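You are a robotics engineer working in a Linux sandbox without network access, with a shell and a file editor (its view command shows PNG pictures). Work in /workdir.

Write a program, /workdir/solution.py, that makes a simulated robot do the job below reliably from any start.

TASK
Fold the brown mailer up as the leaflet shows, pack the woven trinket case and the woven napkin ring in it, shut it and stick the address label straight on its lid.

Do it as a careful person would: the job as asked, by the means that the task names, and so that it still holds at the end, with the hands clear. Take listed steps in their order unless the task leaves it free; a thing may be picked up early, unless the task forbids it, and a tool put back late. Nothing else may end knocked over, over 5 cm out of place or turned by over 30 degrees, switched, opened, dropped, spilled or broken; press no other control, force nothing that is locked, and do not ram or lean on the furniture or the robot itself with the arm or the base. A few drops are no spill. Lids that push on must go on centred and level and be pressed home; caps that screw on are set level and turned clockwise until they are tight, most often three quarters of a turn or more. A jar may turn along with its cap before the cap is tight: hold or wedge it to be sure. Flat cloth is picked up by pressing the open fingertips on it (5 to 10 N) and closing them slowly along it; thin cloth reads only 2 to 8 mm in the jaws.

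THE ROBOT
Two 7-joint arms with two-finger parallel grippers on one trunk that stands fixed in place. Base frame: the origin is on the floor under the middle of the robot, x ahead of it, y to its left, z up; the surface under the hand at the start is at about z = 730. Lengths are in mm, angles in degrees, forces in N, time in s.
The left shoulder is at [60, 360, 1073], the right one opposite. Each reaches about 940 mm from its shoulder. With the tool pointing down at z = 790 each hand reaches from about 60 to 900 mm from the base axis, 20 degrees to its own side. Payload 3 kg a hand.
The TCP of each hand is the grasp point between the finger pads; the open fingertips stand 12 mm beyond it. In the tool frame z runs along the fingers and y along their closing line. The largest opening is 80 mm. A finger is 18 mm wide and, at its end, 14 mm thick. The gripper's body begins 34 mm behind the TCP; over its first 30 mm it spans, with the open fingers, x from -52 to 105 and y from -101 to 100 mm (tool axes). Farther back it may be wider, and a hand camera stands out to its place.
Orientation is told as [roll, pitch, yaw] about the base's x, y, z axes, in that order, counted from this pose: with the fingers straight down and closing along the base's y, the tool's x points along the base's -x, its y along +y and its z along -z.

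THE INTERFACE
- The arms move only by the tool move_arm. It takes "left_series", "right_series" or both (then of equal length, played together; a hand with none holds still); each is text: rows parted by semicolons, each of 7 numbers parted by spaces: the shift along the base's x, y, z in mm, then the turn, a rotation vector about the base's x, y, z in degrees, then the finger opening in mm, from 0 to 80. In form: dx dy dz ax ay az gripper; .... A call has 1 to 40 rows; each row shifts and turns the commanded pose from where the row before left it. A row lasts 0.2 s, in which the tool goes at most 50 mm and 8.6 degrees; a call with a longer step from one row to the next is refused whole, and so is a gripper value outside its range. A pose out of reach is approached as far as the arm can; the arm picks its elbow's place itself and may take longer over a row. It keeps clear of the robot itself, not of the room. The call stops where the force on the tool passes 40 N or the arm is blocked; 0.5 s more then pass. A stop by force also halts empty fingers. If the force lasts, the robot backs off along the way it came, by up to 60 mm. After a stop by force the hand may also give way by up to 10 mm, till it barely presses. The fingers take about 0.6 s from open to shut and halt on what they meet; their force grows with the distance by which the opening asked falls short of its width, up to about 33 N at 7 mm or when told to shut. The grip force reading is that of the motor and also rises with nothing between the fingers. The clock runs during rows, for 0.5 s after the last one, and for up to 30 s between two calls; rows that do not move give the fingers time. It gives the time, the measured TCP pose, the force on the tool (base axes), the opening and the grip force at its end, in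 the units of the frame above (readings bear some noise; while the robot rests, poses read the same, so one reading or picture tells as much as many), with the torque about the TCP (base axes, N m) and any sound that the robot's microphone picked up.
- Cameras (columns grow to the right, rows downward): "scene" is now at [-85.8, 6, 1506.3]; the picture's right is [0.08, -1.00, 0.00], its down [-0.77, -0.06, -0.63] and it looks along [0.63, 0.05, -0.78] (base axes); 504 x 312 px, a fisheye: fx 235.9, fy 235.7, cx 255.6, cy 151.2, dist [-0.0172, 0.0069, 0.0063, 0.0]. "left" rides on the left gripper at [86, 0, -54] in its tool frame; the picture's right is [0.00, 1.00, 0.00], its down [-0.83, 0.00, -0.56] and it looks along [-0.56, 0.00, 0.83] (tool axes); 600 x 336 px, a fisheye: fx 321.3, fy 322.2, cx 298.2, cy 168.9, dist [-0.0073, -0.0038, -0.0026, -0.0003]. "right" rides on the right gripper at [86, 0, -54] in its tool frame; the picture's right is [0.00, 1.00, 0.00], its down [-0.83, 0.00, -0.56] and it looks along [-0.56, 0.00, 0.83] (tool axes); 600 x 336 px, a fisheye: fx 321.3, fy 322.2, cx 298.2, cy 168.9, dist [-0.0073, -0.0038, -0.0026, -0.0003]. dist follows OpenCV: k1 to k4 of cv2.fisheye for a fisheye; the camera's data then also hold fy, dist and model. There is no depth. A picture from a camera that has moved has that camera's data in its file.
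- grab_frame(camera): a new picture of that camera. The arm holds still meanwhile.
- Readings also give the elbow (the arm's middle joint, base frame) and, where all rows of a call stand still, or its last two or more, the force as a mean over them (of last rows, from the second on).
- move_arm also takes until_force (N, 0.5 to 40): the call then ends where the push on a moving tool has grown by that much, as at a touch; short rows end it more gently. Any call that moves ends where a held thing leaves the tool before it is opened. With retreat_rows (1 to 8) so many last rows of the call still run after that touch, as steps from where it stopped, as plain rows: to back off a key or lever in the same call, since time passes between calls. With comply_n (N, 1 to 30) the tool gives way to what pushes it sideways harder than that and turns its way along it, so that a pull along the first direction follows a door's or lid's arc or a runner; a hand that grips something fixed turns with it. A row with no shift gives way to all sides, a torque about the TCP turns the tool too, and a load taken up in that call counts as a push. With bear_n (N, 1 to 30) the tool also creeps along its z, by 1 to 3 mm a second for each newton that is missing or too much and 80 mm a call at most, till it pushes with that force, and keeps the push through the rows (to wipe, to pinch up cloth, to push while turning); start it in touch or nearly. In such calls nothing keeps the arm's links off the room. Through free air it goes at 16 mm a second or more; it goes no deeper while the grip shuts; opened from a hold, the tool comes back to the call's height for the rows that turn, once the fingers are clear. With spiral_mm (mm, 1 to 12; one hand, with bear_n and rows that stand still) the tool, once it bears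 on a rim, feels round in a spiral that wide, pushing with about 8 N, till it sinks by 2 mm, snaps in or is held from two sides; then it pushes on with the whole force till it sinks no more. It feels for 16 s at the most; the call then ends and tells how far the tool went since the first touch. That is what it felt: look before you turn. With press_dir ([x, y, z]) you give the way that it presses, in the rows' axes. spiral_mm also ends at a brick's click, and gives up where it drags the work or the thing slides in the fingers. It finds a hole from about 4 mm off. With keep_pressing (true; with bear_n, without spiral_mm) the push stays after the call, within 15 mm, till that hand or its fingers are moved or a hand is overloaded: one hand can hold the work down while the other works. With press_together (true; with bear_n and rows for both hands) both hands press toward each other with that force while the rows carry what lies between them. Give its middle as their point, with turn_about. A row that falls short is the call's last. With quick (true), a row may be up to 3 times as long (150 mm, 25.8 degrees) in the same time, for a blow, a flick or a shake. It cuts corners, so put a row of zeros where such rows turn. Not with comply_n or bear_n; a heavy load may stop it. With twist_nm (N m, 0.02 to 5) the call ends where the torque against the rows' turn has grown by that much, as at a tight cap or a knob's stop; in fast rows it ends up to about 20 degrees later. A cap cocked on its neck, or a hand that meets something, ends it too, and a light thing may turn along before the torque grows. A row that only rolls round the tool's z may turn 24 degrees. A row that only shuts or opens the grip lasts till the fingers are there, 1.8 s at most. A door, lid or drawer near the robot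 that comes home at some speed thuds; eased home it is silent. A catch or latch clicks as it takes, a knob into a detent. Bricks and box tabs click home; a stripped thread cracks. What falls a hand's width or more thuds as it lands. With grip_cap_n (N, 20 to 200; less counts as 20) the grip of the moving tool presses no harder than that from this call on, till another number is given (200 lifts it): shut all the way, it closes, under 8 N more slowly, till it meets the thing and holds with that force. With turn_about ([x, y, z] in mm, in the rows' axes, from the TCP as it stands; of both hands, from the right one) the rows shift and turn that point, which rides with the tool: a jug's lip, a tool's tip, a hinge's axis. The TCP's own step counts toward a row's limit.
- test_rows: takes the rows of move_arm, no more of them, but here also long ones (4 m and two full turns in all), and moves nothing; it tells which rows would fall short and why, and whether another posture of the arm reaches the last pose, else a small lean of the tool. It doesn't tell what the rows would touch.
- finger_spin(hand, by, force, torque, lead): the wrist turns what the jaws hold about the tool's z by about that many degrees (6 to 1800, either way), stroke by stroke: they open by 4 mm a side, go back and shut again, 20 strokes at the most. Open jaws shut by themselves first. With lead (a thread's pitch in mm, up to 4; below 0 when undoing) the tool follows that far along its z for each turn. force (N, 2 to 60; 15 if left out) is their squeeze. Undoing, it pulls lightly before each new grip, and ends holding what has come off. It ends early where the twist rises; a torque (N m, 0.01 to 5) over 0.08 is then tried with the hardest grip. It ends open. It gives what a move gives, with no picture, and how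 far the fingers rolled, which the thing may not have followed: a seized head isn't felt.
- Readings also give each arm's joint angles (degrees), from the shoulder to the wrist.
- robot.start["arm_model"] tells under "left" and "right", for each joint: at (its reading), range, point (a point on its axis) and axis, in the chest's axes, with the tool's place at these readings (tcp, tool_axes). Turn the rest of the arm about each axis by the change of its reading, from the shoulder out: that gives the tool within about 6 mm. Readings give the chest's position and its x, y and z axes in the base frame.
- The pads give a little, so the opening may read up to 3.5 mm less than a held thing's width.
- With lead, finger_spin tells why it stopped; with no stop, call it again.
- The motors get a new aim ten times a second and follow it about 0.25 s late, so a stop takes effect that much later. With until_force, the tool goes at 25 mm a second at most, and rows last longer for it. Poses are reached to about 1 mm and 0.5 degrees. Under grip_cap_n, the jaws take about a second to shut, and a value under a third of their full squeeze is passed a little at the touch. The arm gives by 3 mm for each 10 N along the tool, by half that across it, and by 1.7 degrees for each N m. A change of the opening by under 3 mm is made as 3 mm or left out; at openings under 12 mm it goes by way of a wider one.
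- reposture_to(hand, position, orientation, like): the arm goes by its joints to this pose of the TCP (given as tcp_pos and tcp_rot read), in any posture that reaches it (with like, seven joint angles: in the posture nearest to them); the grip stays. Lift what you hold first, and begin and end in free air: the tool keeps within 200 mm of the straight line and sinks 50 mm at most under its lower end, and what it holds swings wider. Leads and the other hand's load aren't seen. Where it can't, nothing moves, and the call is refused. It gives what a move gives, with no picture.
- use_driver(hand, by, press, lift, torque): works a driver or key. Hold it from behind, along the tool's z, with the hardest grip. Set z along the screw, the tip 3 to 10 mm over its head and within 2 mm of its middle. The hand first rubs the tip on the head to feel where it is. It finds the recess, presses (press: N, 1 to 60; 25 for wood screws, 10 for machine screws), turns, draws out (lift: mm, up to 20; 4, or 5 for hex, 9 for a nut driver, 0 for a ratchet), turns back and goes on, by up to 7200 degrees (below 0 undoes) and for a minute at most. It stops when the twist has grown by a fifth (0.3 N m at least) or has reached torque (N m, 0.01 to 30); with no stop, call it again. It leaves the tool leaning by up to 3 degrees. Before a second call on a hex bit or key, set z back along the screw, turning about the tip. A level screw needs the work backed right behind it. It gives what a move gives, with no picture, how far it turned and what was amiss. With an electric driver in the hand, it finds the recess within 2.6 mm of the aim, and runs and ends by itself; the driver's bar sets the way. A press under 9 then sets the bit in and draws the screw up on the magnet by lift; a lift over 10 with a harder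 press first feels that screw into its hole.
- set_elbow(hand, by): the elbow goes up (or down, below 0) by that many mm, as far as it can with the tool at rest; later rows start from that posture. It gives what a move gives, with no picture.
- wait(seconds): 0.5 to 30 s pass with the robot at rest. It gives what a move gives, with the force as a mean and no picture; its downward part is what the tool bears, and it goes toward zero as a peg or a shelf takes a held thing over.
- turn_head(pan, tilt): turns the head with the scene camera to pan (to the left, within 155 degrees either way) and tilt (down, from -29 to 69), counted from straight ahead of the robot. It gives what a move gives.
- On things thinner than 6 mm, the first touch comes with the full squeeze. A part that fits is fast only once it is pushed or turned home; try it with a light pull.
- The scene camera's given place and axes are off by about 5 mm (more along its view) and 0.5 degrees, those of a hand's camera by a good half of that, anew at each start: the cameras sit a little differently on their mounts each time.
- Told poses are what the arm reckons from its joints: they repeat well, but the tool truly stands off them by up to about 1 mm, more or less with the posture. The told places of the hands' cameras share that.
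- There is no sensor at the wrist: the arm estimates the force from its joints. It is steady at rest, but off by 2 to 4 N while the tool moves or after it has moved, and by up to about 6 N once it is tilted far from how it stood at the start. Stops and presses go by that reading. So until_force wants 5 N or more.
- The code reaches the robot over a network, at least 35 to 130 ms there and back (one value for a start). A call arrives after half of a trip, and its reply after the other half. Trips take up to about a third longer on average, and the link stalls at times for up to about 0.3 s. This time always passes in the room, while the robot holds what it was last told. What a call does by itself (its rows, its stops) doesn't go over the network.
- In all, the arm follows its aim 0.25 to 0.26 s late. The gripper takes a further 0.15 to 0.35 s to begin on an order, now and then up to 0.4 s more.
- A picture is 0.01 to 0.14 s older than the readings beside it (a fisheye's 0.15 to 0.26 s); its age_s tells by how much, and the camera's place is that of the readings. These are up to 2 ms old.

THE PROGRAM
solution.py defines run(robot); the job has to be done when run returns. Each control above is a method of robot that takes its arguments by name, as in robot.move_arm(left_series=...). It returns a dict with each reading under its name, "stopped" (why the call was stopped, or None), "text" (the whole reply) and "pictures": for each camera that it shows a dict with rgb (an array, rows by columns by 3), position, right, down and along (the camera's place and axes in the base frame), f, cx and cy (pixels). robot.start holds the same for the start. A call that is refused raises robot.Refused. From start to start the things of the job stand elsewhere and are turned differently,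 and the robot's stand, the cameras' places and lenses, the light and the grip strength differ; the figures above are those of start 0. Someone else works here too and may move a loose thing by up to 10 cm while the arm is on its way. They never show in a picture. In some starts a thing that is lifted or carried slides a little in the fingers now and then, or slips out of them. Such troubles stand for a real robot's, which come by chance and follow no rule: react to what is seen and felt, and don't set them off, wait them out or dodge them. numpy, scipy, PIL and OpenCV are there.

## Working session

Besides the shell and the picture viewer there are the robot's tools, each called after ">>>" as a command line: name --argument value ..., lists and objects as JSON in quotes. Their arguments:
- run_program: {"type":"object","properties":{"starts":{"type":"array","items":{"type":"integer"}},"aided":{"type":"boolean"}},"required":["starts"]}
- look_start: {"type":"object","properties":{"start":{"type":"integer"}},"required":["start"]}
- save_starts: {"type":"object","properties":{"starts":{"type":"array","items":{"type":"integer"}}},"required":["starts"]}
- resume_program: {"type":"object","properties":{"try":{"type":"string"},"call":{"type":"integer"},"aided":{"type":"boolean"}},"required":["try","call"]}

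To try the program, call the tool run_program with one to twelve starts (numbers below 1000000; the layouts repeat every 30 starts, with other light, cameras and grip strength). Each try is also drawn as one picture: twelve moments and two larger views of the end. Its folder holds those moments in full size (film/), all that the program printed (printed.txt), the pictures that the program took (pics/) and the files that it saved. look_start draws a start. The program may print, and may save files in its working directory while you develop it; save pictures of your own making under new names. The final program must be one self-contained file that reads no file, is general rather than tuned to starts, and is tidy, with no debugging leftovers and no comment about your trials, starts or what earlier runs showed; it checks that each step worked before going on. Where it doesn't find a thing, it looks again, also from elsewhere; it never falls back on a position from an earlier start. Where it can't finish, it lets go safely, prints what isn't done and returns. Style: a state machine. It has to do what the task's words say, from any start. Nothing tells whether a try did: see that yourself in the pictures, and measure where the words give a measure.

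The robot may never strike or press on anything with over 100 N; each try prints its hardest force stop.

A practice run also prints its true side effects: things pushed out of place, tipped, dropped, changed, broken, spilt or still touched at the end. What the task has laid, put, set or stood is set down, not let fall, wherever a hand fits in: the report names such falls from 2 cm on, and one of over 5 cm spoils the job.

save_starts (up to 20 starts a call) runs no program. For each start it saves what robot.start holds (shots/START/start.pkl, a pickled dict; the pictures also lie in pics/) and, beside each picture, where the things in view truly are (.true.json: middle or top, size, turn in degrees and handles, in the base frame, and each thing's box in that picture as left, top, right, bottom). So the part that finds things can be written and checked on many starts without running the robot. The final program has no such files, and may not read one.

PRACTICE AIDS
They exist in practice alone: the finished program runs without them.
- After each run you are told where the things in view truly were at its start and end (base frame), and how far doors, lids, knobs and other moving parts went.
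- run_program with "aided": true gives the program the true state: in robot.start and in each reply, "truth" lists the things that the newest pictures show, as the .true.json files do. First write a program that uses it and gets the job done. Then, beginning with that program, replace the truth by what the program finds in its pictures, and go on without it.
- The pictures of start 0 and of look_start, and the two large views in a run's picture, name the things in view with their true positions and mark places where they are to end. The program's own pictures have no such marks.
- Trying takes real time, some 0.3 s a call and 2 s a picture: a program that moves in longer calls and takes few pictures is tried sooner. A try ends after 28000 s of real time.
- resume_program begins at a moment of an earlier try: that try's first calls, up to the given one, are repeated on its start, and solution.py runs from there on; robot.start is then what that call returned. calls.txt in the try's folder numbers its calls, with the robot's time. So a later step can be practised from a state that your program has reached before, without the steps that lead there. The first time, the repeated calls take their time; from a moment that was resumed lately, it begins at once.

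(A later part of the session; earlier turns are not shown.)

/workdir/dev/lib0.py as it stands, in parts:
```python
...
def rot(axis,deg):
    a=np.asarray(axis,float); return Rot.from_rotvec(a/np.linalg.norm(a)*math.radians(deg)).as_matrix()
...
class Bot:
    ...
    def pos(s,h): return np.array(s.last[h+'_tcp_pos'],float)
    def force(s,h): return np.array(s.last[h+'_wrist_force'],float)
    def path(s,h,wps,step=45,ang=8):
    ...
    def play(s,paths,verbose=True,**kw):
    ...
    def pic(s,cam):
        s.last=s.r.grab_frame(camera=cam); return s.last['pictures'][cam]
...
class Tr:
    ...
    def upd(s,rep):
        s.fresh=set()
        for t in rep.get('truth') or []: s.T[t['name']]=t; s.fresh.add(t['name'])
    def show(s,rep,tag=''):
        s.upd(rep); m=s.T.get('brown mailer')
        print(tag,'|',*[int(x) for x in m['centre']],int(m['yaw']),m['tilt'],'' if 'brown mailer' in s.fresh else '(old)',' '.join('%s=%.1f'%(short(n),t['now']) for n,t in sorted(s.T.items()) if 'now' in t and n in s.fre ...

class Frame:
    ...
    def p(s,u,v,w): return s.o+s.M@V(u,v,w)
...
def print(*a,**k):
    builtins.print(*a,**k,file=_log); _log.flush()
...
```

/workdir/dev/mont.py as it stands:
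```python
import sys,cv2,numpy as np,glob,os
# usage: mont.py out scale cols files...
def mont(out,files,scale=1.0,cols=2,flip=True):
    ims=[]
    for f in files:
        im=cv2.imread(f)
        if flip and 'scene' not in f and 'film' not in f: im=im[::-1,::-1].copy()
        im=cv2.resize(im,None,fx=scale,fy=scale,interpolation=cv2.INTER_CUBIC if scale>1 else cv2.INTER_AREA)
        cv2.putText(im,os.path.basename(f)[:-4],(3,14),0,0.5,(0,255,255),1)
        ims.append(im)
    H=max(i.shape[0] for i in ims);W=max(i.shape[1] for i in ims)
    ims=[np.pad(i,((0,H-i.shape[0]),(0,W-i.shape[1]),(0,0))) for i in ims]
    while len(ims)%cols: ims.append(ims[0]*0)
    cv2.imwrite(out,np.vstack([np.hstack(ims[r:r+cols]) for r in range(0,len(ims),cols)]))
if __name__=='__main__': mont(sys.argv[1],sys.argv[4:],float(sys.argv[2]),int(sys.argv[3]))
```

```bash
/workdir/dev/L
```

```text
12:46:58
  t6.2 l cmd [439.8 -27.  830. ] pos [439.4, -26.2, 829.6] rot [0.0, -0.1, -173.2] F [0.5, 0.9, 0.4] gap 79.9 stop None
  t6.2 r cmd [289.2 -77.5 810. ] pos [289.2, -77.3, 810.2] rot [-0.1, -0.1, 5.7] F [-0.5, -1.7, 1.1] gap 0.0 stop None
hold Fr[-0.3 -0.7  1.9] r[  34.7 -125.2   80.3] | 410 -30 731 -84 0  
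   !! ['stopped in row 2 (left hand): the force on the tool passed its limit at 40 N (the readings are from after the stop); the commanded pose is now the measured one'] [([290.1, -76.4, 799.9], [-54.
push Fr[ 0.4 -0.1  2.3] r[  35.3 -115.6   -0.6] | 412 -30 732 -84 0  front=-0.3
to5 Fr[-1.2 -0.3  0.9] r[  35.5 -114.5    3.9] | 413 -30 732 -84 0  
to10 Fr[ 0.  -0.7  0. ] r[  35.4 -114.8    8.8] | 413 -30 732 -84 0  
to15 Fr[ 0.5 -1.   0.2] r[  35.3 -114.2   13.6] | 413 -30 732 -84 0  
to20 Fr[-0.2 -1.7  1.4] r[  35.6 -112.2   18.7] | 414 -30 731 -84 0  
```

```bash
/workdir/dev/L 500 | grep '!!'; cd /workdir; cat runs/011_start0/calls.txt | tr '\n' ';'; ls runs/011_start0/film;  python3 dev/mont.py pics/a.png 1.3 2 $(ls runs/011_start0/film/*.png | sed -n '4p;5p;6p;8p')
```

```text
   !! ['stopped in row 2 (left hand): the force on the tool passed its limit at 40 N (the readings are from after the stop); the commanded pose is now the measured one'] [([290.1, -76.4, 799.9], [-54.4, -25.5, 119.4, 155.6, 64.1, 24.5, 0.1])]
1 6.2 s move_arm;2 6.3 s grab_frame;3 7.2 s move_arm;4 9.8 s move_arm;5 10.7 s move_arm;6 19.3 s move_arm;7 21.2 s move_arm;8 22.4 s move_arm;9 23.5 s move_arm;10 24.7 s move_arm;11 25.9 s move_arm;00_0s.png
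01_0s.png
02_6s.png
03_6s.png
04_6s.png
05_19s.png
06_19s.png
07_25s.png
08_25s.png
09_25s.png
10_26s.png
11_26s.png
```

View /workdir/pics/a.png

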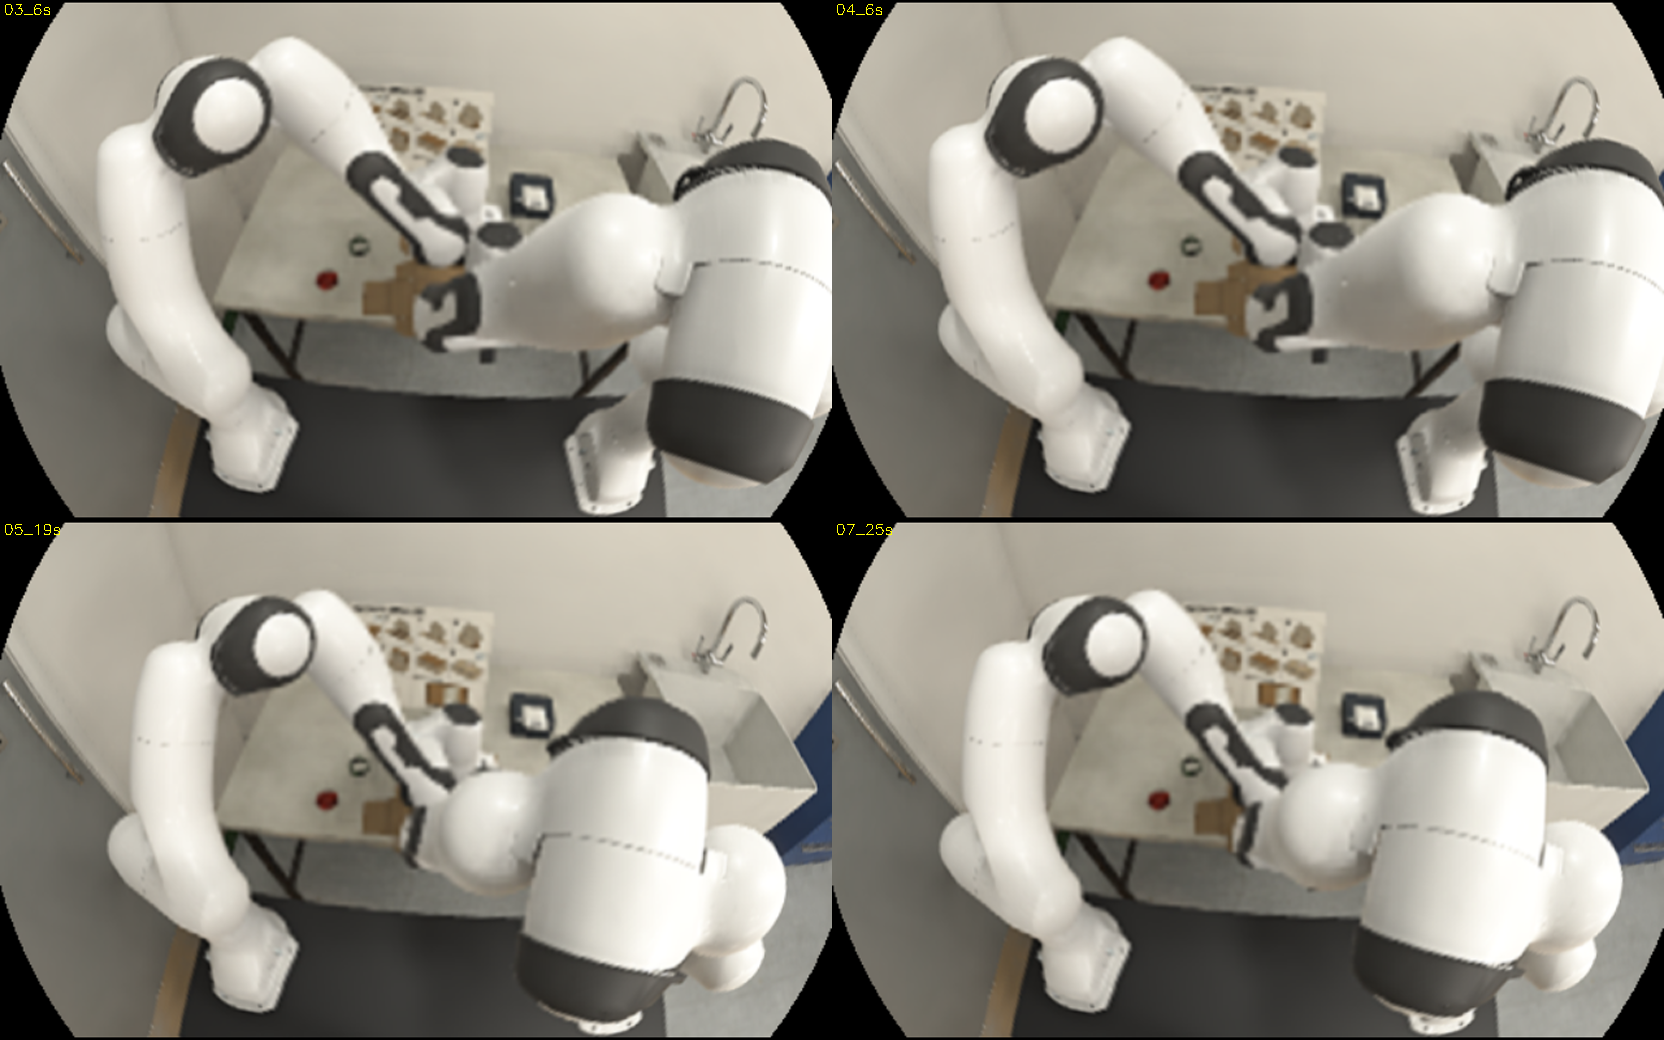

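```bash
cd /workdir/dev; cat >> lib0.py <<'E'
def frame(T):
    m=T.T['brown mailer']; c=np.array(m['centre'][:2]); y=m['yaw']
    return Frame(c[0],c[1],y)
E
cat > e10.py <<'E'
def run(robot):
    b=Bot(robot); T=Tr(); T.upd(robot.start); F=frame(T)
    L,R='left','right'
    def S(tag): T.show(b.last,tag+' Fr%s r%s'%(b.force(R),np.round(F.M.T@(b.pos(R)-F.o),1)))
    def go(h,u,v,w,Rm=None,g=None,**k): return b.go(h,F.p(u,v,w),Rm,g,verbose=False,**k)
    def seq(h,pts,**k): return b.play({h:b.path(h,[(F.p(*p),) for p in pts],**k)},verbose=False)
    b.play({L:b.path(L,[(F.p(-90,0,150),F.R(0,0,-90)@rot([0,1,0],-15),50)]),R:b.path(R,[(F.p(235,0,150),F.R(0,0,90),40)])})
    print(b.last['left_joint angles'],b.last['right_joint angles'])
    b.pic(R)
    go(L,-90,0,24); go(L,-90,0,12,step=1.5); S('hold'); print(b.force(L))
    go(R,228,0,20)
    Lh=212-93.3
    def arc(th,pre,w0=12): t=math.radians(th); return (93.3+(Lh-pre)*math.cos(t)+9,0,w0+Lh*math.sin(t))
    seq(R,[(226,0,12),(218,0,12),arc(2.5,4)],step=1.5); S('first')
    seq(R,[(224,0,17),(224,0,12),(218,0,12)],step=1.5); S('push')
    seq(R,[arc(th,4) for th in range(2,13,2)],step=2); S('12')
    def pt(th):
        t=math.radians(th); r=114-min(12,(th-12)*0.3)
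        if th<90: return (93.3+114*math.cos(t)+9,0,12.3+114*math.sin(t)-min(12,(th-12)*0.3))
        return (93.3+r*math.cos(t)+9,0,12.3+r*math.sin(t))
    cur=12
    for top in [30,45,60,75,90,105,120,135,150]:
        seq(R,[pt(t) for t in np.arange(cur+3,top+.1,3)][::-2][::-1]); S('to%d'%top)
        cur=top
        if top==90: b.pic(L)
        if top>=60:
            cur=max(12,top-69)
            seq(R,[pt(t) for t in np.arange(top,cur-.1,-3)][::-3][::-1]); S('   back to %d'%cur)
    b.last=robot.wait(seconds=10); S('wait')
    print(b.last['left_joint angles'],b.last['right_joint angles'])
E
cat lib0.py e10.py > ../solution.py
```

```text
(no output)
```

>>> run_program --starts '[6]' --aided true

```text
start 6: the program ran to its end; ended at 66 s after 26 calls; force stops 1, the hardest at 40 N; side effects: order box is still touched; picture: runs/012_start6/film.png
truly, at the start (base frame, mm): brown mailer middle [512.0, 32.0, 731.0], turned -102.0 degrees; woven trinket case middle [609.0, 308.0, 741.0], turned -114.0 degrees; brown mailer inside top [516.0, 31.0, 733.0], turned -102.0 degrees; woven napkin ring middle [449.0, 258.0, 740.0], turned 131.0 degrees; address label middle [588.0, -306.0, 805.0], turned -97.0 degrees; brown mailer right back ear middle [565.0, -95.0, 731.0], turned to 0.0 degrees (shut 90.0, open 0.0); brown mailer right wall top middle [480.0, -119.0, 731.0], turned to -0.0 degrees (shut 90.0, open 0.0); brown mailer right outer wall middle [486.0, -88.0, 731.0], turned to -0.0 degrees (shut 90.0, open 0.0); brown mailer right inner wall middle [473.0, -149.0, 731.0], turned to -0.0 degrees (shut 90.0, open 0.0); brown mailer right lid wing middle [646.0, -102.0, 731.0], turned to 0.0 degrees (shut 90.0, open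 0.0); brown mailer right front ear middle [411.0, -62.0, 731.0], turned to -0.0 degrees (shut 90.0, open 0.0); brown mailer back wall middle [590.0, 15.0, 731.0], turned to -0.0 degrees (shut 90.0, open 0.0); label feeder middle [631.0, -312.0, 767.0], turned -97.0 degrees; brown mailer lid middle [667.0, -1.0, 731.0], turned to -0.0 degrees (shut 90.0, open 0.0); brown mailer left inner wall middle [550.0, 213.0, 731.0], turned to -0.0 degrees (shut 90.0, open 0.0); brown mailer front wall middle [434.0, 48.0, 731.0], turned to 0.0 degrees (shut 90.0, open 0.0)
truly, at the end (base frame, mm): brown mailer middle [514.0, 36.0, 731.0], turned -102.0 degrees; woven trinket case middle [609.0, 308.0, 741.0], turned -114.0 degrees; brown mailer inside top [518.0, 35.0, 733.0], turned -102.0 degrees; woven napkin ring middle [449.0, 258.0, 740.0], turned 131.0 degrees; address label middle [588.0, -306.0, 805.0], turned -97.0 degrees; brown mailer left outer wall middle [540.0, 155.0, 732.0], turned to 0.0 degrees (shut 90.0, open 0.0); brown mailer left wall top middle [547.0, 186.0, 732.0], turned to -0.0 degrees (shut 90.0, open 0.0); brown mailer left front ear middle [461.0, 162.0, 732.0], turned to 0.0 degrees (shut 90.0, open 0.0); brown mailer left back ear middle [615.0, 129.0, 732.0], turned to 0.0 degrees (shut 90.0, open 0.0); brown mailer left inner wall middle [553.0, 216.0, 732.0], turned to -0.0 degrees (shut 90.0, open 0.0); brown mailer front wall middle [436.0, 53.0, 732.0], turned to 0.0 degrees (shut 90.0, open 0.0); brown mailer back wall middle [592.0, 19.0, 732.0], turned to -0.0 degrees (shut 90.0, open 0.0); brown mailer right outer wall middle [488.0, -83.0, 732.0], turned to 0.4 degrees (shut 90.0, open 0.0); brown mailer right front ear middle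 [413.0, -57.0, 732.0], turned to -0.0 degrees (shut 90.0, open 0.0); brown mailer right back ear middle [567.0, -91.0, 732.0], turned to -0.0 degrees (shut 90.0, open 0.0); brown mailer right wall top middle [481.0, -114.0, 732.0], turned to -0.0 degrees (shut 90.0, open 0.0)
truly, parts that move: brown mailer right back ear turns from 90 (shut) to 0 (open) degrees: 0 at the start, 0 to 0 on the way, -0 at the end; brown mailer right wall top turns from 90 (shut) to 0 (open) degrees: -0 at the start, -0 to -0 on the way, -0 at the end; brown mailer right outer wall turns from 90 (shut) to 0 (open) degrees: -0 at the start, -0 to 0.6 on the way, 0.4 at the end; brown mailer right inner wall turns from 90 (shut) to 0 (open) degrees: -0 at the start, -0 to -0 on the way, -0 at the end; brown mailer right lid wing turns from 90 (shut) to 0 (open) degrees: 0 at the start, 0 to 0 on the way, 0 at the end; brown mailer right front ear turns from 90 (shut) to 0 (open) degrees: -0 at the start, -0 to -0 on the way, -0 at the end; brown mailer back wall turns from 90 (shut) to 0 (open) degrees: -0 at the start, -0 to -0 on the way, -0 at the end; brown mailer lid turns from 90 (shut) to 0 (open) degrees: -0 at the start, -0 to -0 on the way, -0 at the end
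```

```bash
/workdir/dev/L 260
```

```text
12:51:38
  t3.2 l cmd [530.7 120.  880. ] pos [530.4, 119.3, 879.0] rot [0.1, -14.9, -102.5] F [-0.4, 2.2, -0.3] gap 50.0 stop None
  t3.2 r cmd [ 463.1 -197.9  880. ] pos [462.7, -197.1, 879.9] rot [-0.1, -0.1, 78.0] F [-0.3, -0.3, -0.6] gap 40.0 stop None
[10.8, 14.3, 14.1, 133.4, 21.8, 31.4, -96.6] [19.9, 1.8, 2.2, 150.1, -0.1, 28.1, -56.0]
hold Fr[-0.3 -0.2 -0.8] r[234.5  -0.8 150. ] | 512 32 731 -102 0  
[-4.5  0.7 12.5]
   !! ['stopped in row 8 (right hand): the force on the tool passed its limit at 40 N (the readings are from after the stop); the commanded pose is now the measured one'] [([465.5, -189.0, 742.6], [21.2, 26.8, 1.0, 145.1, -3.2, 8.1, -52.8])]
first Fr[-1.3  0.4  0.1] r[225.8   0.5  12.6] | 512 32 731 -102 0  
push Fr[-0.8 -5.2  2.1] r[217.9   0.5  12.6] | 513 35 731 -102 0  
12 Fr[-1.8  0.  -0.4] r[214.   -0.2  37.2] | 513 36 731 -102 0  Router=0.6
to30 Fr[-0.7 -0.3 -1.5] r[200.8  -0.2  64.2] | 513 36 731 -102 0  Router=0.5
to45 Fr[-1.  -0.5 -1.6] r[183.   -0.1  83.5] | 513 36 731 -102 0  Router=0.5
to60 Fr[-1.1 -1.4 -1.5] r[159.4  -0.6  99.6] | 513 36 731 -102 0  Router=0.5
   back to 12 Fr[-1.3  0.3  0.9] r[213.9  -0.1  36.6] | 513 36 731 -102 0  Router=0.5
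to75 Fr[-1.8 -0.4  0.2] r[131.3  -0.5 111.3] | 513 36 731 -102 0  Router=0.5
   back to 12 Fr[-0.9  0.5 -0.4] r[213.5  -0.7  36.7] | 513 36 731 -102 0  Router=0.5
to90 Fr[-1.4 -0.8  0.4] r[101.5  -0.6 114.8] | 513 36 731 -102 0  Router=0.5
   back to 21 Fr[-1.7  0.5 -0.7] r[208.7  -0.1  51.4] | 513 36 731 -102 0  Router=0.5
to105 Fr[-1.9 -0.6 -0.8] r[ 75.3  -0.4 111.4] | 513 36 731 -102 0  Router=0.5
   back to 36 Fr[-1.5  0.6  0.7] r[194.1   0.2  73.1] | 513 36 731 -102 0  Router=0.5
to120 Fr[-1.8 -1.   0.2] r[ 50.9  -0.  101.1] | 514 36 731 -102 0  Router=0.5
   back to 51 Fr[-1.3  1.8 -0.2] r[173.2  -0.2  89.9] | 514 36 731 -102 0  Router=0.5
to135 Fr[-2.   0.1 -0.5] r[30.1 -0.8 84.9] | 514 36 731 -102 0  Router=0.5
   back to 66 Fr[-1.4  1.7 -0.4] r[148.4  -0.1 105.3] | 514 36 731 -102 0  Router=0.5
   !! ['right hand out of reach, approached as far as the arm can: row 14 (row 14: the arm would meet the other arm; short by 11.0 mm and 0.0 degrees)'] [([506.9, 11.7, 805.0], [33.9, 30.4, 5.6, 119.9, -5.7, 29.9, -34.4])]
to150 Fr[-1.3  0.1 -0.2] r[20.9 -0.8 75. ] | 514 36 731 -102 0  Router=0.5
   !! ['right hand out of reach, approached as far as the arm can: row 1 (row 1: the arm would meet the other arm; short by 3.0 mm and 0.0 degrees)'] [([507.0, 11.6, 805.2], [33.9, 30.4, 5.6, 119.9, -5.6, 29.8, -34.4])]
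   back to 81 Fr[-1.3  0.1 -0.2] r[21.  -0.6 75.2] | 514 36 731 -102 0  Router=0.5
wait Fr[-1.3  0.2 -0.3] r[21.  -0.6 75.2] | 514 36 731 -102 0  Router=0.4
[9.7, 34.2, 15.7, 129.5, 22.7, 15.7, -101.4] [33.9, 30.4, 5.6, 119.9, -5.6, 29.8, -34.4]
```

```bash
cd /workdir/dev; python3 - <<'E'
s=open('e10.py').read()
a=s.index("    seq(R,[(226,0,12)");b=s.index("    def pt(th)")
s=s[:a]+"""    seq(R,[(226,0,14)],step=2)
    for k in range(3):
        seq(R,[(226,0,14)],step=2); seq(R,[(226,0,12)],step=0.4); S('down')
        if k==0: seq(R,[(218,0,12),arc(2.5,4)],step=1.5); S('first'); seq(R,[(224,0,17)],step=2)
        else:
            seq(R,[(218,0,12)]+[arc(th,4) for th in range(2,13,2)],step=2); S('12')
            if T.T['brown mailer right inner wall']['now']>3: break
    else: return
"""+s[b:]
s=s.replace("[30,45,60,75,90,105,120,135,150]","[30,45,60,75,90,105,120,135,144]")
open('e10.py','w').write(s)
E
cat lib0.py e10.py > ../solution.py
```

```text
(no output)
```

>>> run_program --starts '[6]' --aided true

```text
start 6: the program ran to its end; ended at 22 s after 16 calls; force stops 3, the hardest at 40 N; side effects: order box left side is still touched; picture: runs/013_start6/film.png
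truly, at the start (base frame, mm): brown mailer middle [512.0, 32.0, 731.0], turned -102.0 degrees; woven trinket case middle [609.0, 308.0, 741.0], turned -114.0 degrees; brown mailer inside top [516.0, 31.0, 733.0], turned -102.0 degrees; woven napkin ring middle [449.0, 258.0, 740.0], turned 131.0 degrees; address label middle [588.0, -306.0, 805.0], turned -97.0 degrees; brown mailer right back ear middle [565.0, -95.0, 731.0], turned to 0.0 degrees (shut 90.0, open 0.0); brown mailer right wall top middle [480.0, -119.0, 731.0], turned to -0.0 degrees (shut 90.0, open 0.0); brown mailer right outer wall middle [486.0, -88.0, 731.0], turned to -0.0 degrees (shut 90.0, open 0.0); brown mailer right inner wall middle [473.0, -149.0, 731.0], turned to -0.0 degrees (shut 90.0, open 0.0); brown mailer right lid wing middle [646.0, -102.0, 731.0], turned to 0.0 degrees (shut 90.0, open 0.0); brown mailer right front ear middle [411.0, -62.0, 731.0], turned to -0.0 degrees (shut 90.0, open 0.0); brown mailer back wall middle [590.0, 15.0, 731.0], turned to -0.0 degrees (shut 90.0, open 0.0); label feeder middle [631.0, -312.0, 767.0], turned -97.0 degrees; brown mailer lid middle [667.0, -1.0, 731.0], turned to -0.0 degrees (shut 90.0, open 0.0); brown mailer left inner wall middle [550.0, 213.0, 731.0], turned to -0.0 degrees (shut 90.0, open 0.0); brown mailer front wall middle [434.0, 48.0, 731.0], turned to 0.0 degrees (shut 90.0, open 0.0)
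truly, at the end (base frame, mm): brown mailer middle [512.0, 32.0, 731.0], turned -102.0 degrees; woven trinket case middle [609.0, 308.0, 741.0], turned -114.0 degrees; brown mailer inside top [516.0, 31.0, 733.0], turned -102.0 degrees; woven napkin ring middle [449.0, 258.0, 740.0], turned 131.0 degrees; address label middle [588.0, -306.0, 805.0], turned -97.0 degrees; brown mailer left outer wall middle [538.0, 151.0, 732.0], turned to 0.0 degrees (shut 90.0, open 0.0); brown mailer right inner wall middle [474.0, -149.0, 732.0], turned to -0.0 degrees (shut 90.0, open 0.0); brown mailer left wall top middle [544.0, 182.0, 732.0], turned to 0.0 degrees (shut 90.0, open 0.0); brown mailer right wall top middle [480.0, -119.0, 732.0], turned to -0.0 degrees (shut 90.0, open 0.0); brown mailer left back ear middle [612.0, 125.0, 732.0], turned to 0.0 degrees (shut 90.0, open 0.0); brown mailer left front ear middle [459.0, 158.0, 732.0], turned to 0.0 degrees (shut 90.0, open 0.0); brown mailer left inner wall middle [551.0, 212.0, 732.0], turned to -0.0 degrees (shut 90.0, open 0.0); brown mailer right outer wall middle [487.0, -88.0, 732.0], turned to 0.0 degrees (shut 90.0, open 0.0); brown mailer back wall middle [591.0, 15.0, 732.0], turned to 0.0 degrees (shut 90.0, open 0.0); brown mailer front wall middle [434.0, 48.0, 732.0], turned to 0.0 degrees (shut 90.0, open 0.0); brown mailer right front ear middle [412.0, -62.0, 732.0], turned to -0.0 degrees (shut 90.0, open 0.0)
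truly, parts that move: brown mailer right back ear turns from 90 (shut) to 0 (open) degrees: 0 at the start, 0 to 0 on the way, -0 at the end; brown mailer right wall top turns from 90 (shut) to 0 (open) degrees: -0 at the start, -0 to -0 on the way, -0 at the end; brown mailer right outer wall turns from 90 (shut) to 0 (open) degrees: -0 at the start, -0 to -0 on the way, 0 at the end; brown mailer right inner wall turns from 90 (shut) to 0 (open) degrees: -0 at the start, -0 to -0 on the way, -0 at the end; brown mailer right lid wing turns from 90 (shut) to 0 (open) degrees: 0 at the start, 0 to 0 on the way, 0 at the end; brown mailer right front ear turns from 90 (shut) to 0 (open) degrees: -0 at the start, -0 to -0 on the way, -0 at the end; brown mailer back wall turns from 90 (shut) to 0 (open) degrees: -0 at the start, -0 to -0 on the way, 0 at the end; brown mailer lid turns from 90 (shut) to 0 (open) degrees: -0 at the start, -0 to -0 on the way, -0 at the end
```

```bash
/workdir/dev/L 200
```

```text
12:53:45
  t3.2 l cmd [530.7 120.  880. ] pos [530.4, 119.0, 879.1] rot [-0.2, -15.1, -102.3] F [-0.3, 2.2, -0.3] gap 50.0 stop None
  t3.2 r cmd [ 463.1 -197.9  880. ] pos [462.9, -197.5, 880.0] rot [-0.1, -0.1, 77.8] F [-0.3, -0.2, -0.9] gap 40.0 stop None
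[10.8, 14.4, 14.1, 133.1, 21.9, 31.8, -96.5] [19.8, 1.8, 2.1, 150.1, -0.1, 28.0, -55.8]
hold Fr[ 0.  -0.5 -0.9] r[234.8  -0.3 150.1] | 512 32 731 -102 0  
[-5.   0.2 13.2]
   !! ['left_mean force: [-4.57, -0.3, 13.27]', 'right_mean force: [-2.31, 0.53, -0.07]'] [([465.0, -189.4, 744.5], [21.1, 26.4, 1.1, 145.3, -3.1, 8.2, -52.6])]
down Fr[-1.7  0.3 -0.5] r[225.2  -0.8  12.5] | 512 32 732 -102 0  
   !! ['stopped in row 3 (right hand): the force on the tool passed its limit at 40 N (the readings are from after the stop); the commanded pose is now the measured one'] [([465.2, -186.7, 742.6], [21
first Fr[-1.6 -0.2 -1.4] r[223.7  -0.3  12.6] | 512 32 731 -102 0  
down Fr[-1.9  0.6  1.8] r[226.2   0.3  12.5] | 512 32 731 -102 0  
   !! ['stopped in row 3 (right hand): the force on the tool passed its limit at 40 N (the readings are from after the stop); the commanded pose is now the measured one'] [([466.2, -188.0, 742.6], [21
12 Fr[-2.  -0.3  0.8] r[224.7   0.9  12.6] | 512 32 731 -102 0  
down Fr[-1.7  0.2  1.9] r[225.4  -0.   12.7] | 512 32 731 -102 0  
   !! ['stopped in row 4 (right hand): the force on the tool passed its limit at 40 N (the readings are from after the stop); the commanded pose is now the measured one'] [([465.2, -185.3, 742.5], [21
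12 Fr[-2.1 -0.8 -0.7] r[222.3  -0.6  12.5] | 512 32 731 -102 0  
```

```bash
cd /workdir/dev; sed -i "s/'tilt',\"z of\",'so far'/'tilt',\"z of\",'so far','mean force'/" lib0.py; cat > e11.py <<'E'
def run(robot):
    b=Bot(robot); T=Tr(); T.upd(robot.start); F=frame(T)
    L,R='left','right'
    def loc(h): return F.M.T@(b.pos(h)-F.o)
    def S(tag): T.show(b.last,tag+' Fr%s Fl%s r%s'%(b.force(R),b.force(L),loc(R)))
    def go(h,u,v,w,Rm=None,g=None,**k): return b.go(h,F.p(u,v,w),Rm,g,verbose=False,**k)
    def seq(h,pts,**k): return b.play({h:b.path(h,[(F.p(*p),) for p in pts],**k)},verbose=False)
    b.play({L:b.path(L,[(F.p(-120,40,130),F.R(0,0,-90),80),(F.p(-20,45,40),F.R(0,0,-180)@rot([0,1,0],-15))]),R:b.path(R,[(F.p(120,-100,130),F.R(0,0,0),40),(F.p(0,-124,40),)])},verbose=False)
    print(b.last['left_joint angles'],b.last['right_joint angles'])
    b.pic(R)
    go(R,0,-124,15.5)
    go(R,0,-124,9,step=0.5,until_force=5); z0=loc(R)[2]; S('touch')
    go(R,0,-124,z0+1.0); go(R,0,-115,z0+1.0,step=1.5); S('shove')
    ve=loc(R)[1]; dz=loc(R)[2]-(z0+1.0)
    go(L,-20,45,22); go(L,-20,45,12,step=1.5); S('hold')
    v0=ve+9+57
    def pt(th,pre=0,ov=0,z=z0):
        t=math.radians(th)
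        if th<=90: return (0,v0-(57-pre)*math.cos(t)-9-1.4*math.sin(t),z+57*math.sin(t)-ov)
        r=57-ov
        return (0,v0-r*math.cos(t)-1.4*math.sin(t)-9,z+1.4+r*math.sin(t)-1.4*math.cos(t))
    zl=z0+0.4-dz
    def front(): return T.T['brown mailer front wall']['now']
    for k in range(3):
        seq(R,[pt(0,0,z=zl)],step=0.6); S(' low')
        seq(R,[pt(0,2.5,z=zl),pt(3,3,z=zl)],step=1); S(' bite1')
        seq(R,[pt(3,-2,z=zl)],step=2); seq(R,[pt(0,-2,z=zl)],step=0.7); S(' down')
        seq(R,[pt(0,3,z=zl)],step=1); S(' push')
        seq(R,[pt(t,3.5,t*0.1,z=zl) for t in range(2,13,2)],step=2); S(' bite2')
        if front()>8: break
        seq(R,[pt(12,-3),pt(2,-3)],step=3)
    else: return
    cur=12
    def P(t): return pt(t,max(0,3.5-max(0,t-20)/8),min(12,1.2+(t-12)*0.2))
    for top in [60,90,112,130]:
        seq(R,[P(t) for t in np.linspace(cur,top,int((top-cur)/5)+1)[1:]]); S('to%d'%top)
        cur=max(25,top-45)
        seq(R,[P(t) for t in np.linspace(top,cur,6)[1:]]); S('   back to %d'%cur)
    b.last=robot.wait(seconds=5); S('wait')
    print(b.last['left_joint angles'],b.last['right_joint angles'])
E
cat lib0.py e11.py > ../solution.py; cat > L <<'E'
#!/bin/bash
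cd /workdir; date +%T; for r in $(ls runs | tail -${2:-1}); do d=runs/$r; echo "== $r"; cat $d/log.txt | cut -c1-${1:-200}; tail -5 $d/printed.txt; done
E
```

```text
(no output)
```

>>> run_program --starts '[6,9,5]' --aided true

```text
start 6: the program ran to its end; ended at 51 s after 29 calls; force stops 1, the hardest at 40 N; side effects: order box is still touched; picture: runs/014_start6/film.png
truly, at the start (base frame, mm): brown mailer middle [512.0, 32.0, 731.0], turned -102.0 degrees; woven trinket case middle [609.0, 308.0, 741.0], turned -114.0 degrees; brown mailer inside top [516.0, 31.0, 733.0], turned -102.0 degrees; woven napkin ring middle [449.0, 258.0, 740.0], turned 131.0 degrees; address label middle [588.0, -306.0, 805.0], turned -97.0 degrees; brown mailer right back ear middle [565.0, -95.0, 731.0], turned to 0.0 degrees (shut 90.0, open 0.0); brown mailer right wall top middle [480.0, -119.0, 731.0], turned to -0.0 degrees (shut 90.0, open 0.0); brown mailer right outer wall middle [486.0, -88.0, 731.0], turned to -0.0 degrees (shut 90.0, open 0.0); brown mailer right inner wall middle [473.0, -149.0, 731.0], turned to -0.0 degrees (shut 90.0, open 0.0); brown mailer right lid wing middle [646.0, -102.0, 731.0], turned to 0.0 degrees (shut 90.0, open 0.0); brown mailer right front ear middle [411.0, -62.0, 731.0], turned to -0.0 degrees (shut 90.0, open 0.0); brown mailer back wall middle [590.0, 15.0, 731.0], turned to -0.0 degrees (shut 90.0, open 0.0); label feeder middle [631.0, -312.0, 767.0], turned -97.0 degrees; brown mailer lid middle [667.0, -1.0, 731.0], turned to -0.0 degrees (shut 90.0, open 0.0); brown mailer left inner wall middle [550.0, 213.0, 731.0], turned to -0.0 degrees (shut 90.0, open 0.0); brown mailer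 front wall middle [434.0, 48.0, 731.0], turned to 0.0 degrees (shut 90.0, open 0.0)
truly, at the end (base frame, mm): brown mailer middle [516.0, 30.0, 732.0], turned -102.0 degrees; woven trinket case middle [609.0, 308.0, 741.0], turned -114.0 degrees; brown mailer inside top [520.0, 30.0, 733.0], turned -102.0 degrees; woven napkin ring middle [449.0, 258.0, 740.0], turned 131.0 degrees; address label middle [588.0, -306.0, 805.0], turned -97.0 degrees; brown mailer front wall middle [438.0, 47.0, 732.0], turned to -0.0 degrees (shut 90.0, open 0.0); brown mailer back wall middle [594.0, 14.0, 731.0], turned to 0.0 degrees (shut 90.0, open 0.0); brown mailer left back ear middle [616.0, 124.0, 732.0], turned to 0.0 degrees (shut 90.0, open 0.0); brown mailer left outer wall middle [541.0, 150.0, 732.0], turned to 0.0 degrees (shut 90.0, open 0.0); brown mailer lid middle [671.0, -2.0, 732.0], turned to 0.0 degrees (shut 90.0, open 0.0); brown mailer left front ear middle [462.0, 156.0, 732.0], turned to 0.0 degrees (shut 90.0, open 0.0); brown mailer right front ear middle [416.0, -64.0, 732.0], turned to 0.0 degrees (shut 90.0, open 0.0); brown mailer right back ear middle [570.0, -96.0, 732.0], turned to 0.0 degrees (shut 90.0, open 0.0); brown mailer left wall top middle [547.0, 181.0, 732.0], turned to -0.0 degrees (shut 90.0, open 0.0); brown mailer left lid wing middle [692.0, 99.0, 732.0], turned to 0.0 degrees (shut 90.0, open 0.0); brown mailer right outer wall middle [491.0, -89.0, 732.0], turned to 0.0 degrees (shut 90.0, open 0.0)
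truly, parts that move: brown mailer right back ear turns from 90 (shut) to 0 (open) degrees: 0 at the start, 0 to 0 on the way, 0 at the end; brown mailer right wall top turns from 90 (shut) to 0 (open) degrees: -0 at the start, -0 to -0 on the way, -0 at the end; brown mailer right outer wall turns from 90 (shut) to 0 (open) degrees: -0 at the start, -0 to -0 on the way, 0 at the end; brown mailer right inner wall turns from 90 (shut) to 0 (open) degrees: -0 at the start, -0 to -0 on the way, -0 at the end; brown mailer right lid wing turns from 90 (shut) to 0 (open) degrees: 0 at the start, 0 to 0 on the way, 0 at the end; brown mailer right front ear turns from 90 (shut) to 0 (open) degrees: -0 at the start, -0 to -0 on the way, 0 at the end; brown mailer back wall turns from 90 (shut) to 0 (open) degrees: -0 at the start, -0 to 0.2 on the way, 0 at the end; brown mailer lid turns from 90 (shut) to 0 (open) degrees: -0 at the start, -0 to -0 on the way, 0 at the end

start 9: the program ran to its end; ended at 50 s after 29 calls; force stops 1, the hardest at 40 N; side effects: order box is still touched; picture: runs/014_start9/film.png
truly, at the start (base frame, mm): brown mailer middle [486.0, 32.0, 731.0], turned -66.0 degrees; woven trinket case middle [586.0, 332.0, 741.0], turned 96.0 degrees; brown mailer inside top [490.0, 34.0, 733.0], turned -66.0 degrees; woven napkin ring middle [486.0, 348.0, 740.0], turned 73.0 degrees; address label middle [523.0, -302.0, 805.0], turned -75.0 degrees; label feeder middle [565.0, -291.0, 767.0], turned -75.0 degrees; brown mailer right inner wall middle [562.0, -136.0, 731.0], turned to -0.0 degrees (shut 90.0, open 0.0); brown mailer left lid wing middle [589.0, 191.0, 731.0], turned to 0.0 degrees (shut 90.0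, open 0.0); brown mailer right wall top middle [549.0, -108.0, 731.0], turned to -0.0 degrees (shut 90.0, open 0.0); brown mailer left back ear middle [511.0, 167.0, 731.0], turned to 0.0 degrees (shut 90.0, open 0.0); brown mailer right outer wall middle [536.0, -79.0, 731.0], turned to -0.0 degrees (shut 90.0, open 0.0); brown mailer right back ear middle [604.0, -38.0, 731.0], turned to 0.0 degrees (shut 90.0, open 0.0); brown mailer left inner wall middle [410.0, 201.0, 731.0], turned to -0.0 degrees (shut 90.0, open 0.0); brown mailer left wall top middle [423.0, 173.0, 731.0], turned to -0.0 degrees (shut 90.0, open 0.0); brown mailer right front ear middle [461.0, -102.0, 731.0], turned to -0.0 degrees (shut 90.0, open 0.0); brown mailer left outer wall middle [436.0, 143.0, 731.0], turned to -0.0 degrees (shut 90.0, open 0.0)
truly, at the end (base frame, mm): brown mailer middle [493.0, 34.0, 731.0], turned -65.0 degrees; woven trinket case middle [586.0, 332.0, 741.0], turned 96.0 degrees; brown mailer inside top [496.0, 35.0, 733.0], turned -65.0 degrees; woven napkin ring middle [486.0, 348.0, 740.0], turned 73.0 degrees; address label middle [523.0, -302.0, 805.0], turned -75.0 degrees; brown mailer front wall middle [420.0, 1.0, 732.0], turned to 0.9 degrees (shut 90.0, open 0.0); brown mailer back wall middle [566.0, 67.0, 731.0], turned to 0.0 degrees (shut 90.0, open 0.0); brown mailer left back ear middle [517.0, 169.0, 732.0], turned to 0.0 degrees (shut 90.0, open 0.0); brown mailer left outer wall middle [442.0, 145.0, 732.0], turned to 0.1 degrees (shut 90.0, open 0.0); brown mailer lid middle [637.0, 100.0, 732.0], turned to 0.2 degrees (shut 90.0, open 0.0); brown mailer left front ear middle [374.0, 103.0, 732.0], turned to 0.0 degrees (shut 90.0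, open 0.0); brown mailer right front ear middle [468.0, -101.0, 732.0], turned to 0.0 degrees (shut 90.0, open 0.0); brown mailer right back ear middle [611.0, -36.0, 732.0], turned to 0.0 degrees (shut 90.0, open 0.0); brown mailer left wall top middle [429.0, 174.0, 732.0], turned to -0.0 degrees (shut 90.0, open 0.0); brown mailer left lid wing middle [595.0, 193.0, 732.0], turned to 0.0 degrees (shut 90.0, open 0.0); brown mailer right outer wall middle [543.0, -77.0, 732.0], turned to 0.0 degrees (shut 90.0, open 0.0)
truly, parts that move: brown mailer right inner wall turns from 90 (shut) to 0 (open) degrees: -0 at the start, -0 to -0 on the way, -0 at the end; brown mailer left lid wing turns from 90 (shut) to 0 (open) degrees: 0 at the start, 0 to 0 on the way, 0 at the end; brown mailer right wall top turns from 90 (shut) to 0 (open) degrees: -0 at the start, -0 to -0 on the way, -0 at the end; brown mailer left back ear turns from 90 (shut) to 0 (open) degrees: 0 at the start, 0 to 0 on the way, 0 at the end; brown mailer right outer wall turns from 90 (shut) to 0 (open) degrees: -0 at the start, -0 to 0.1 on the way, 0 at the end; brown mailer right back ear turns from 90 (shut) to 0 (open) degrees: 0 at the start, 0 to 0 on the way, 0 at the end; brown mailer left inner wall turns from 90 (shut) to 0 (open) degrees: -0 at the start, -0 to -0 on the way, -0 at the end; brown mailer left wall top turns from 90 (shut) to 0 (open) degrees: -0 at the start, -0 to -0 on the way, -0 at the end

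start 5: the program ran to its end; ended at 52 s after 29 calls; force stops 0; side effects: order box is still touched; picture: runs/014_start5/film.png
truly, at the start (base frame, mm): brown mailer middle [484.0, 20.0, 731.0], turned -114.0 degrees; woven trinket case middle [609.0, 377.0, 741.0], turned -122.0 degrees; brown mailer inside top [487.0, 18.0, 733.0], turned -114.0 degrees; woven napkin ring middle [515.0, 342.0, 740.0], turned 43.0 degrees; address label middle [628.0, -257.0, 805.0], turned -77.0 degrees; label feeder middle [670.0, -247.0, 767.0], turned -77.0 degrees; brown mailer tuck flap middle [696.0, -76.0, 731.0], turned to -0.0 degrees (shut 90.0, open 0.0); brown mailer left inner wall middle [560.0, 188.0, 731.0], turned to -0.0 degrees (shut 90.0, open 0.0); brown mailer right lid wing middle [586.0, -139.0, 731.0], turned to 0.0 degrees (shut 90.0, open 0.0); brown mailer lid middle [628.0, -45.0, 731.0], turned to -0.0 degrees (shut 90.0, open 0.0); brown mailer left wall top middle [547.0, 160.0, 731.0], turned to -0.0 degrees (shut 90.0, open 0.0); brown mailer left front ear middle [458.0, 154.0, 731.0], turned to -0.0 degrees (shut 90.0, open 0.0); brown mailer left outer wall middle [534.0, 131.0, 731.0], turned to -0.0 degrees (shut 90.0, open 0.0); brown mailer back wall middle [557.0, -13.0, 731.0], turned to -0.0 degrees (shut 90.0, open 0.0); brown mailer right back ear middle [509.0, -115.0, 731.0], turned to 0.0 degrees (shut 90.0, open 0.0); brown mailer left lid wing middle [671.0, 48.0, 731.0], turned to 0.0 degrees (shut 90.0, open 0.0)
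truly, at the end (base frame, mm): brown mailer middle [488.0, 17.0, 731.0], turned -114.0 degrees; woven trinket case middle [609.0, 377.0, 741.0], turned -122.0 degrees; brown mailer inside top [492.0, 16.0, 733.0], turned -114.0 degrees; woven napkin ring middle [515.0, 342.0, 740.0], turned 43.0 degrees; address label middle [628.0, -257.0, 805.0], turned -77.0 degrees; brown mailer front wall middle [415.0, 50.0, 732.0], turned to 1.1 degrees (shut 90.0, open 0.0); brown mailer back wall middle [562.0, -15.0, 732.0], turned to 0.2 degrees (shut 90.0, open 0.0); brown mailer left back ear middle [606.0, 88.0, 732.0], turned to 0.1 degrees (shut 90.0, open 0.0); brown mailer left outer wall middle [538.0, 129.0, 732.0], turned to 0.0 degrees (shut 90.0, open 0.0); brown mailer left front ear middle [462.0, 152.0, 732.0], turned to 0.0 degrees (shut 90.0, open 0.0); brown mailer lid middle [633.0, -47.0, 732.0], turned to 0.2 degrees (shut 90.0, open 0.0); brown mailer right front ear middle [371.0, -54.0, 732.0], turned to -0.0 degrees (shut 90.0, open 0.0); brown mailer right back ear middle [515.0, -117.0, 732.0], turned to 0.0 degrees (shut 90.0, open 0.0); brown mailer left wall top middle [550.0, 158.0, 732.0], turned to -0.0 degrees (shut 90.0, open 0.0); brown mailer left lid wing middle [675.0, 47.0, 732.0], turned to -0.0 degrees (shut 90.0, open 0.0); brown mailer right outer wall middle [439.0, -94.0, 732.0], turned to 0.1 degrees (shut 90.0, open 0.0)
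truly, parts that move: brown mailer tuck flap turns from 90 (shut) to 0 (open) degrees: -0 at the start, -0 to -0 on the way, -0 at the end; brown mailer left inner wall turns from 90 (shut) to 0 (open) degrees: -0 at the start, -0 to -0 on the way, -0 at the end; brown mailer right lid wing turns from 90 (shut) to 0 (open) degrees: 0 at the start, 0 to 0 on the way, 0 at the end; brown mailer lid turns from 90 (shut) to 0 (open) degrees: -0 at the start, -0 to 0.2 on the way, 0.2 at the end; brown mailer left wall top turns from 90 (shut) to 0 (open) degrees: -0 at the start, -0 to -0 on the way, -0 at the end; brown mailer left front ear turns from 90 (shut) to 0 (open) degrees: -0 at the start, -0 to -0 on the way, 0 at the end; brown mailer left outer wall turns from 90 (shut) to 0 (open) degrees: -0 at the start, -0 to 0.1 on the way, 0 at the end; brown mailer back wall turns from 90 (shut) to 0 (open) degrees: -0 at the start, -0 to 0.9 on the way, 0.2 at the end
```

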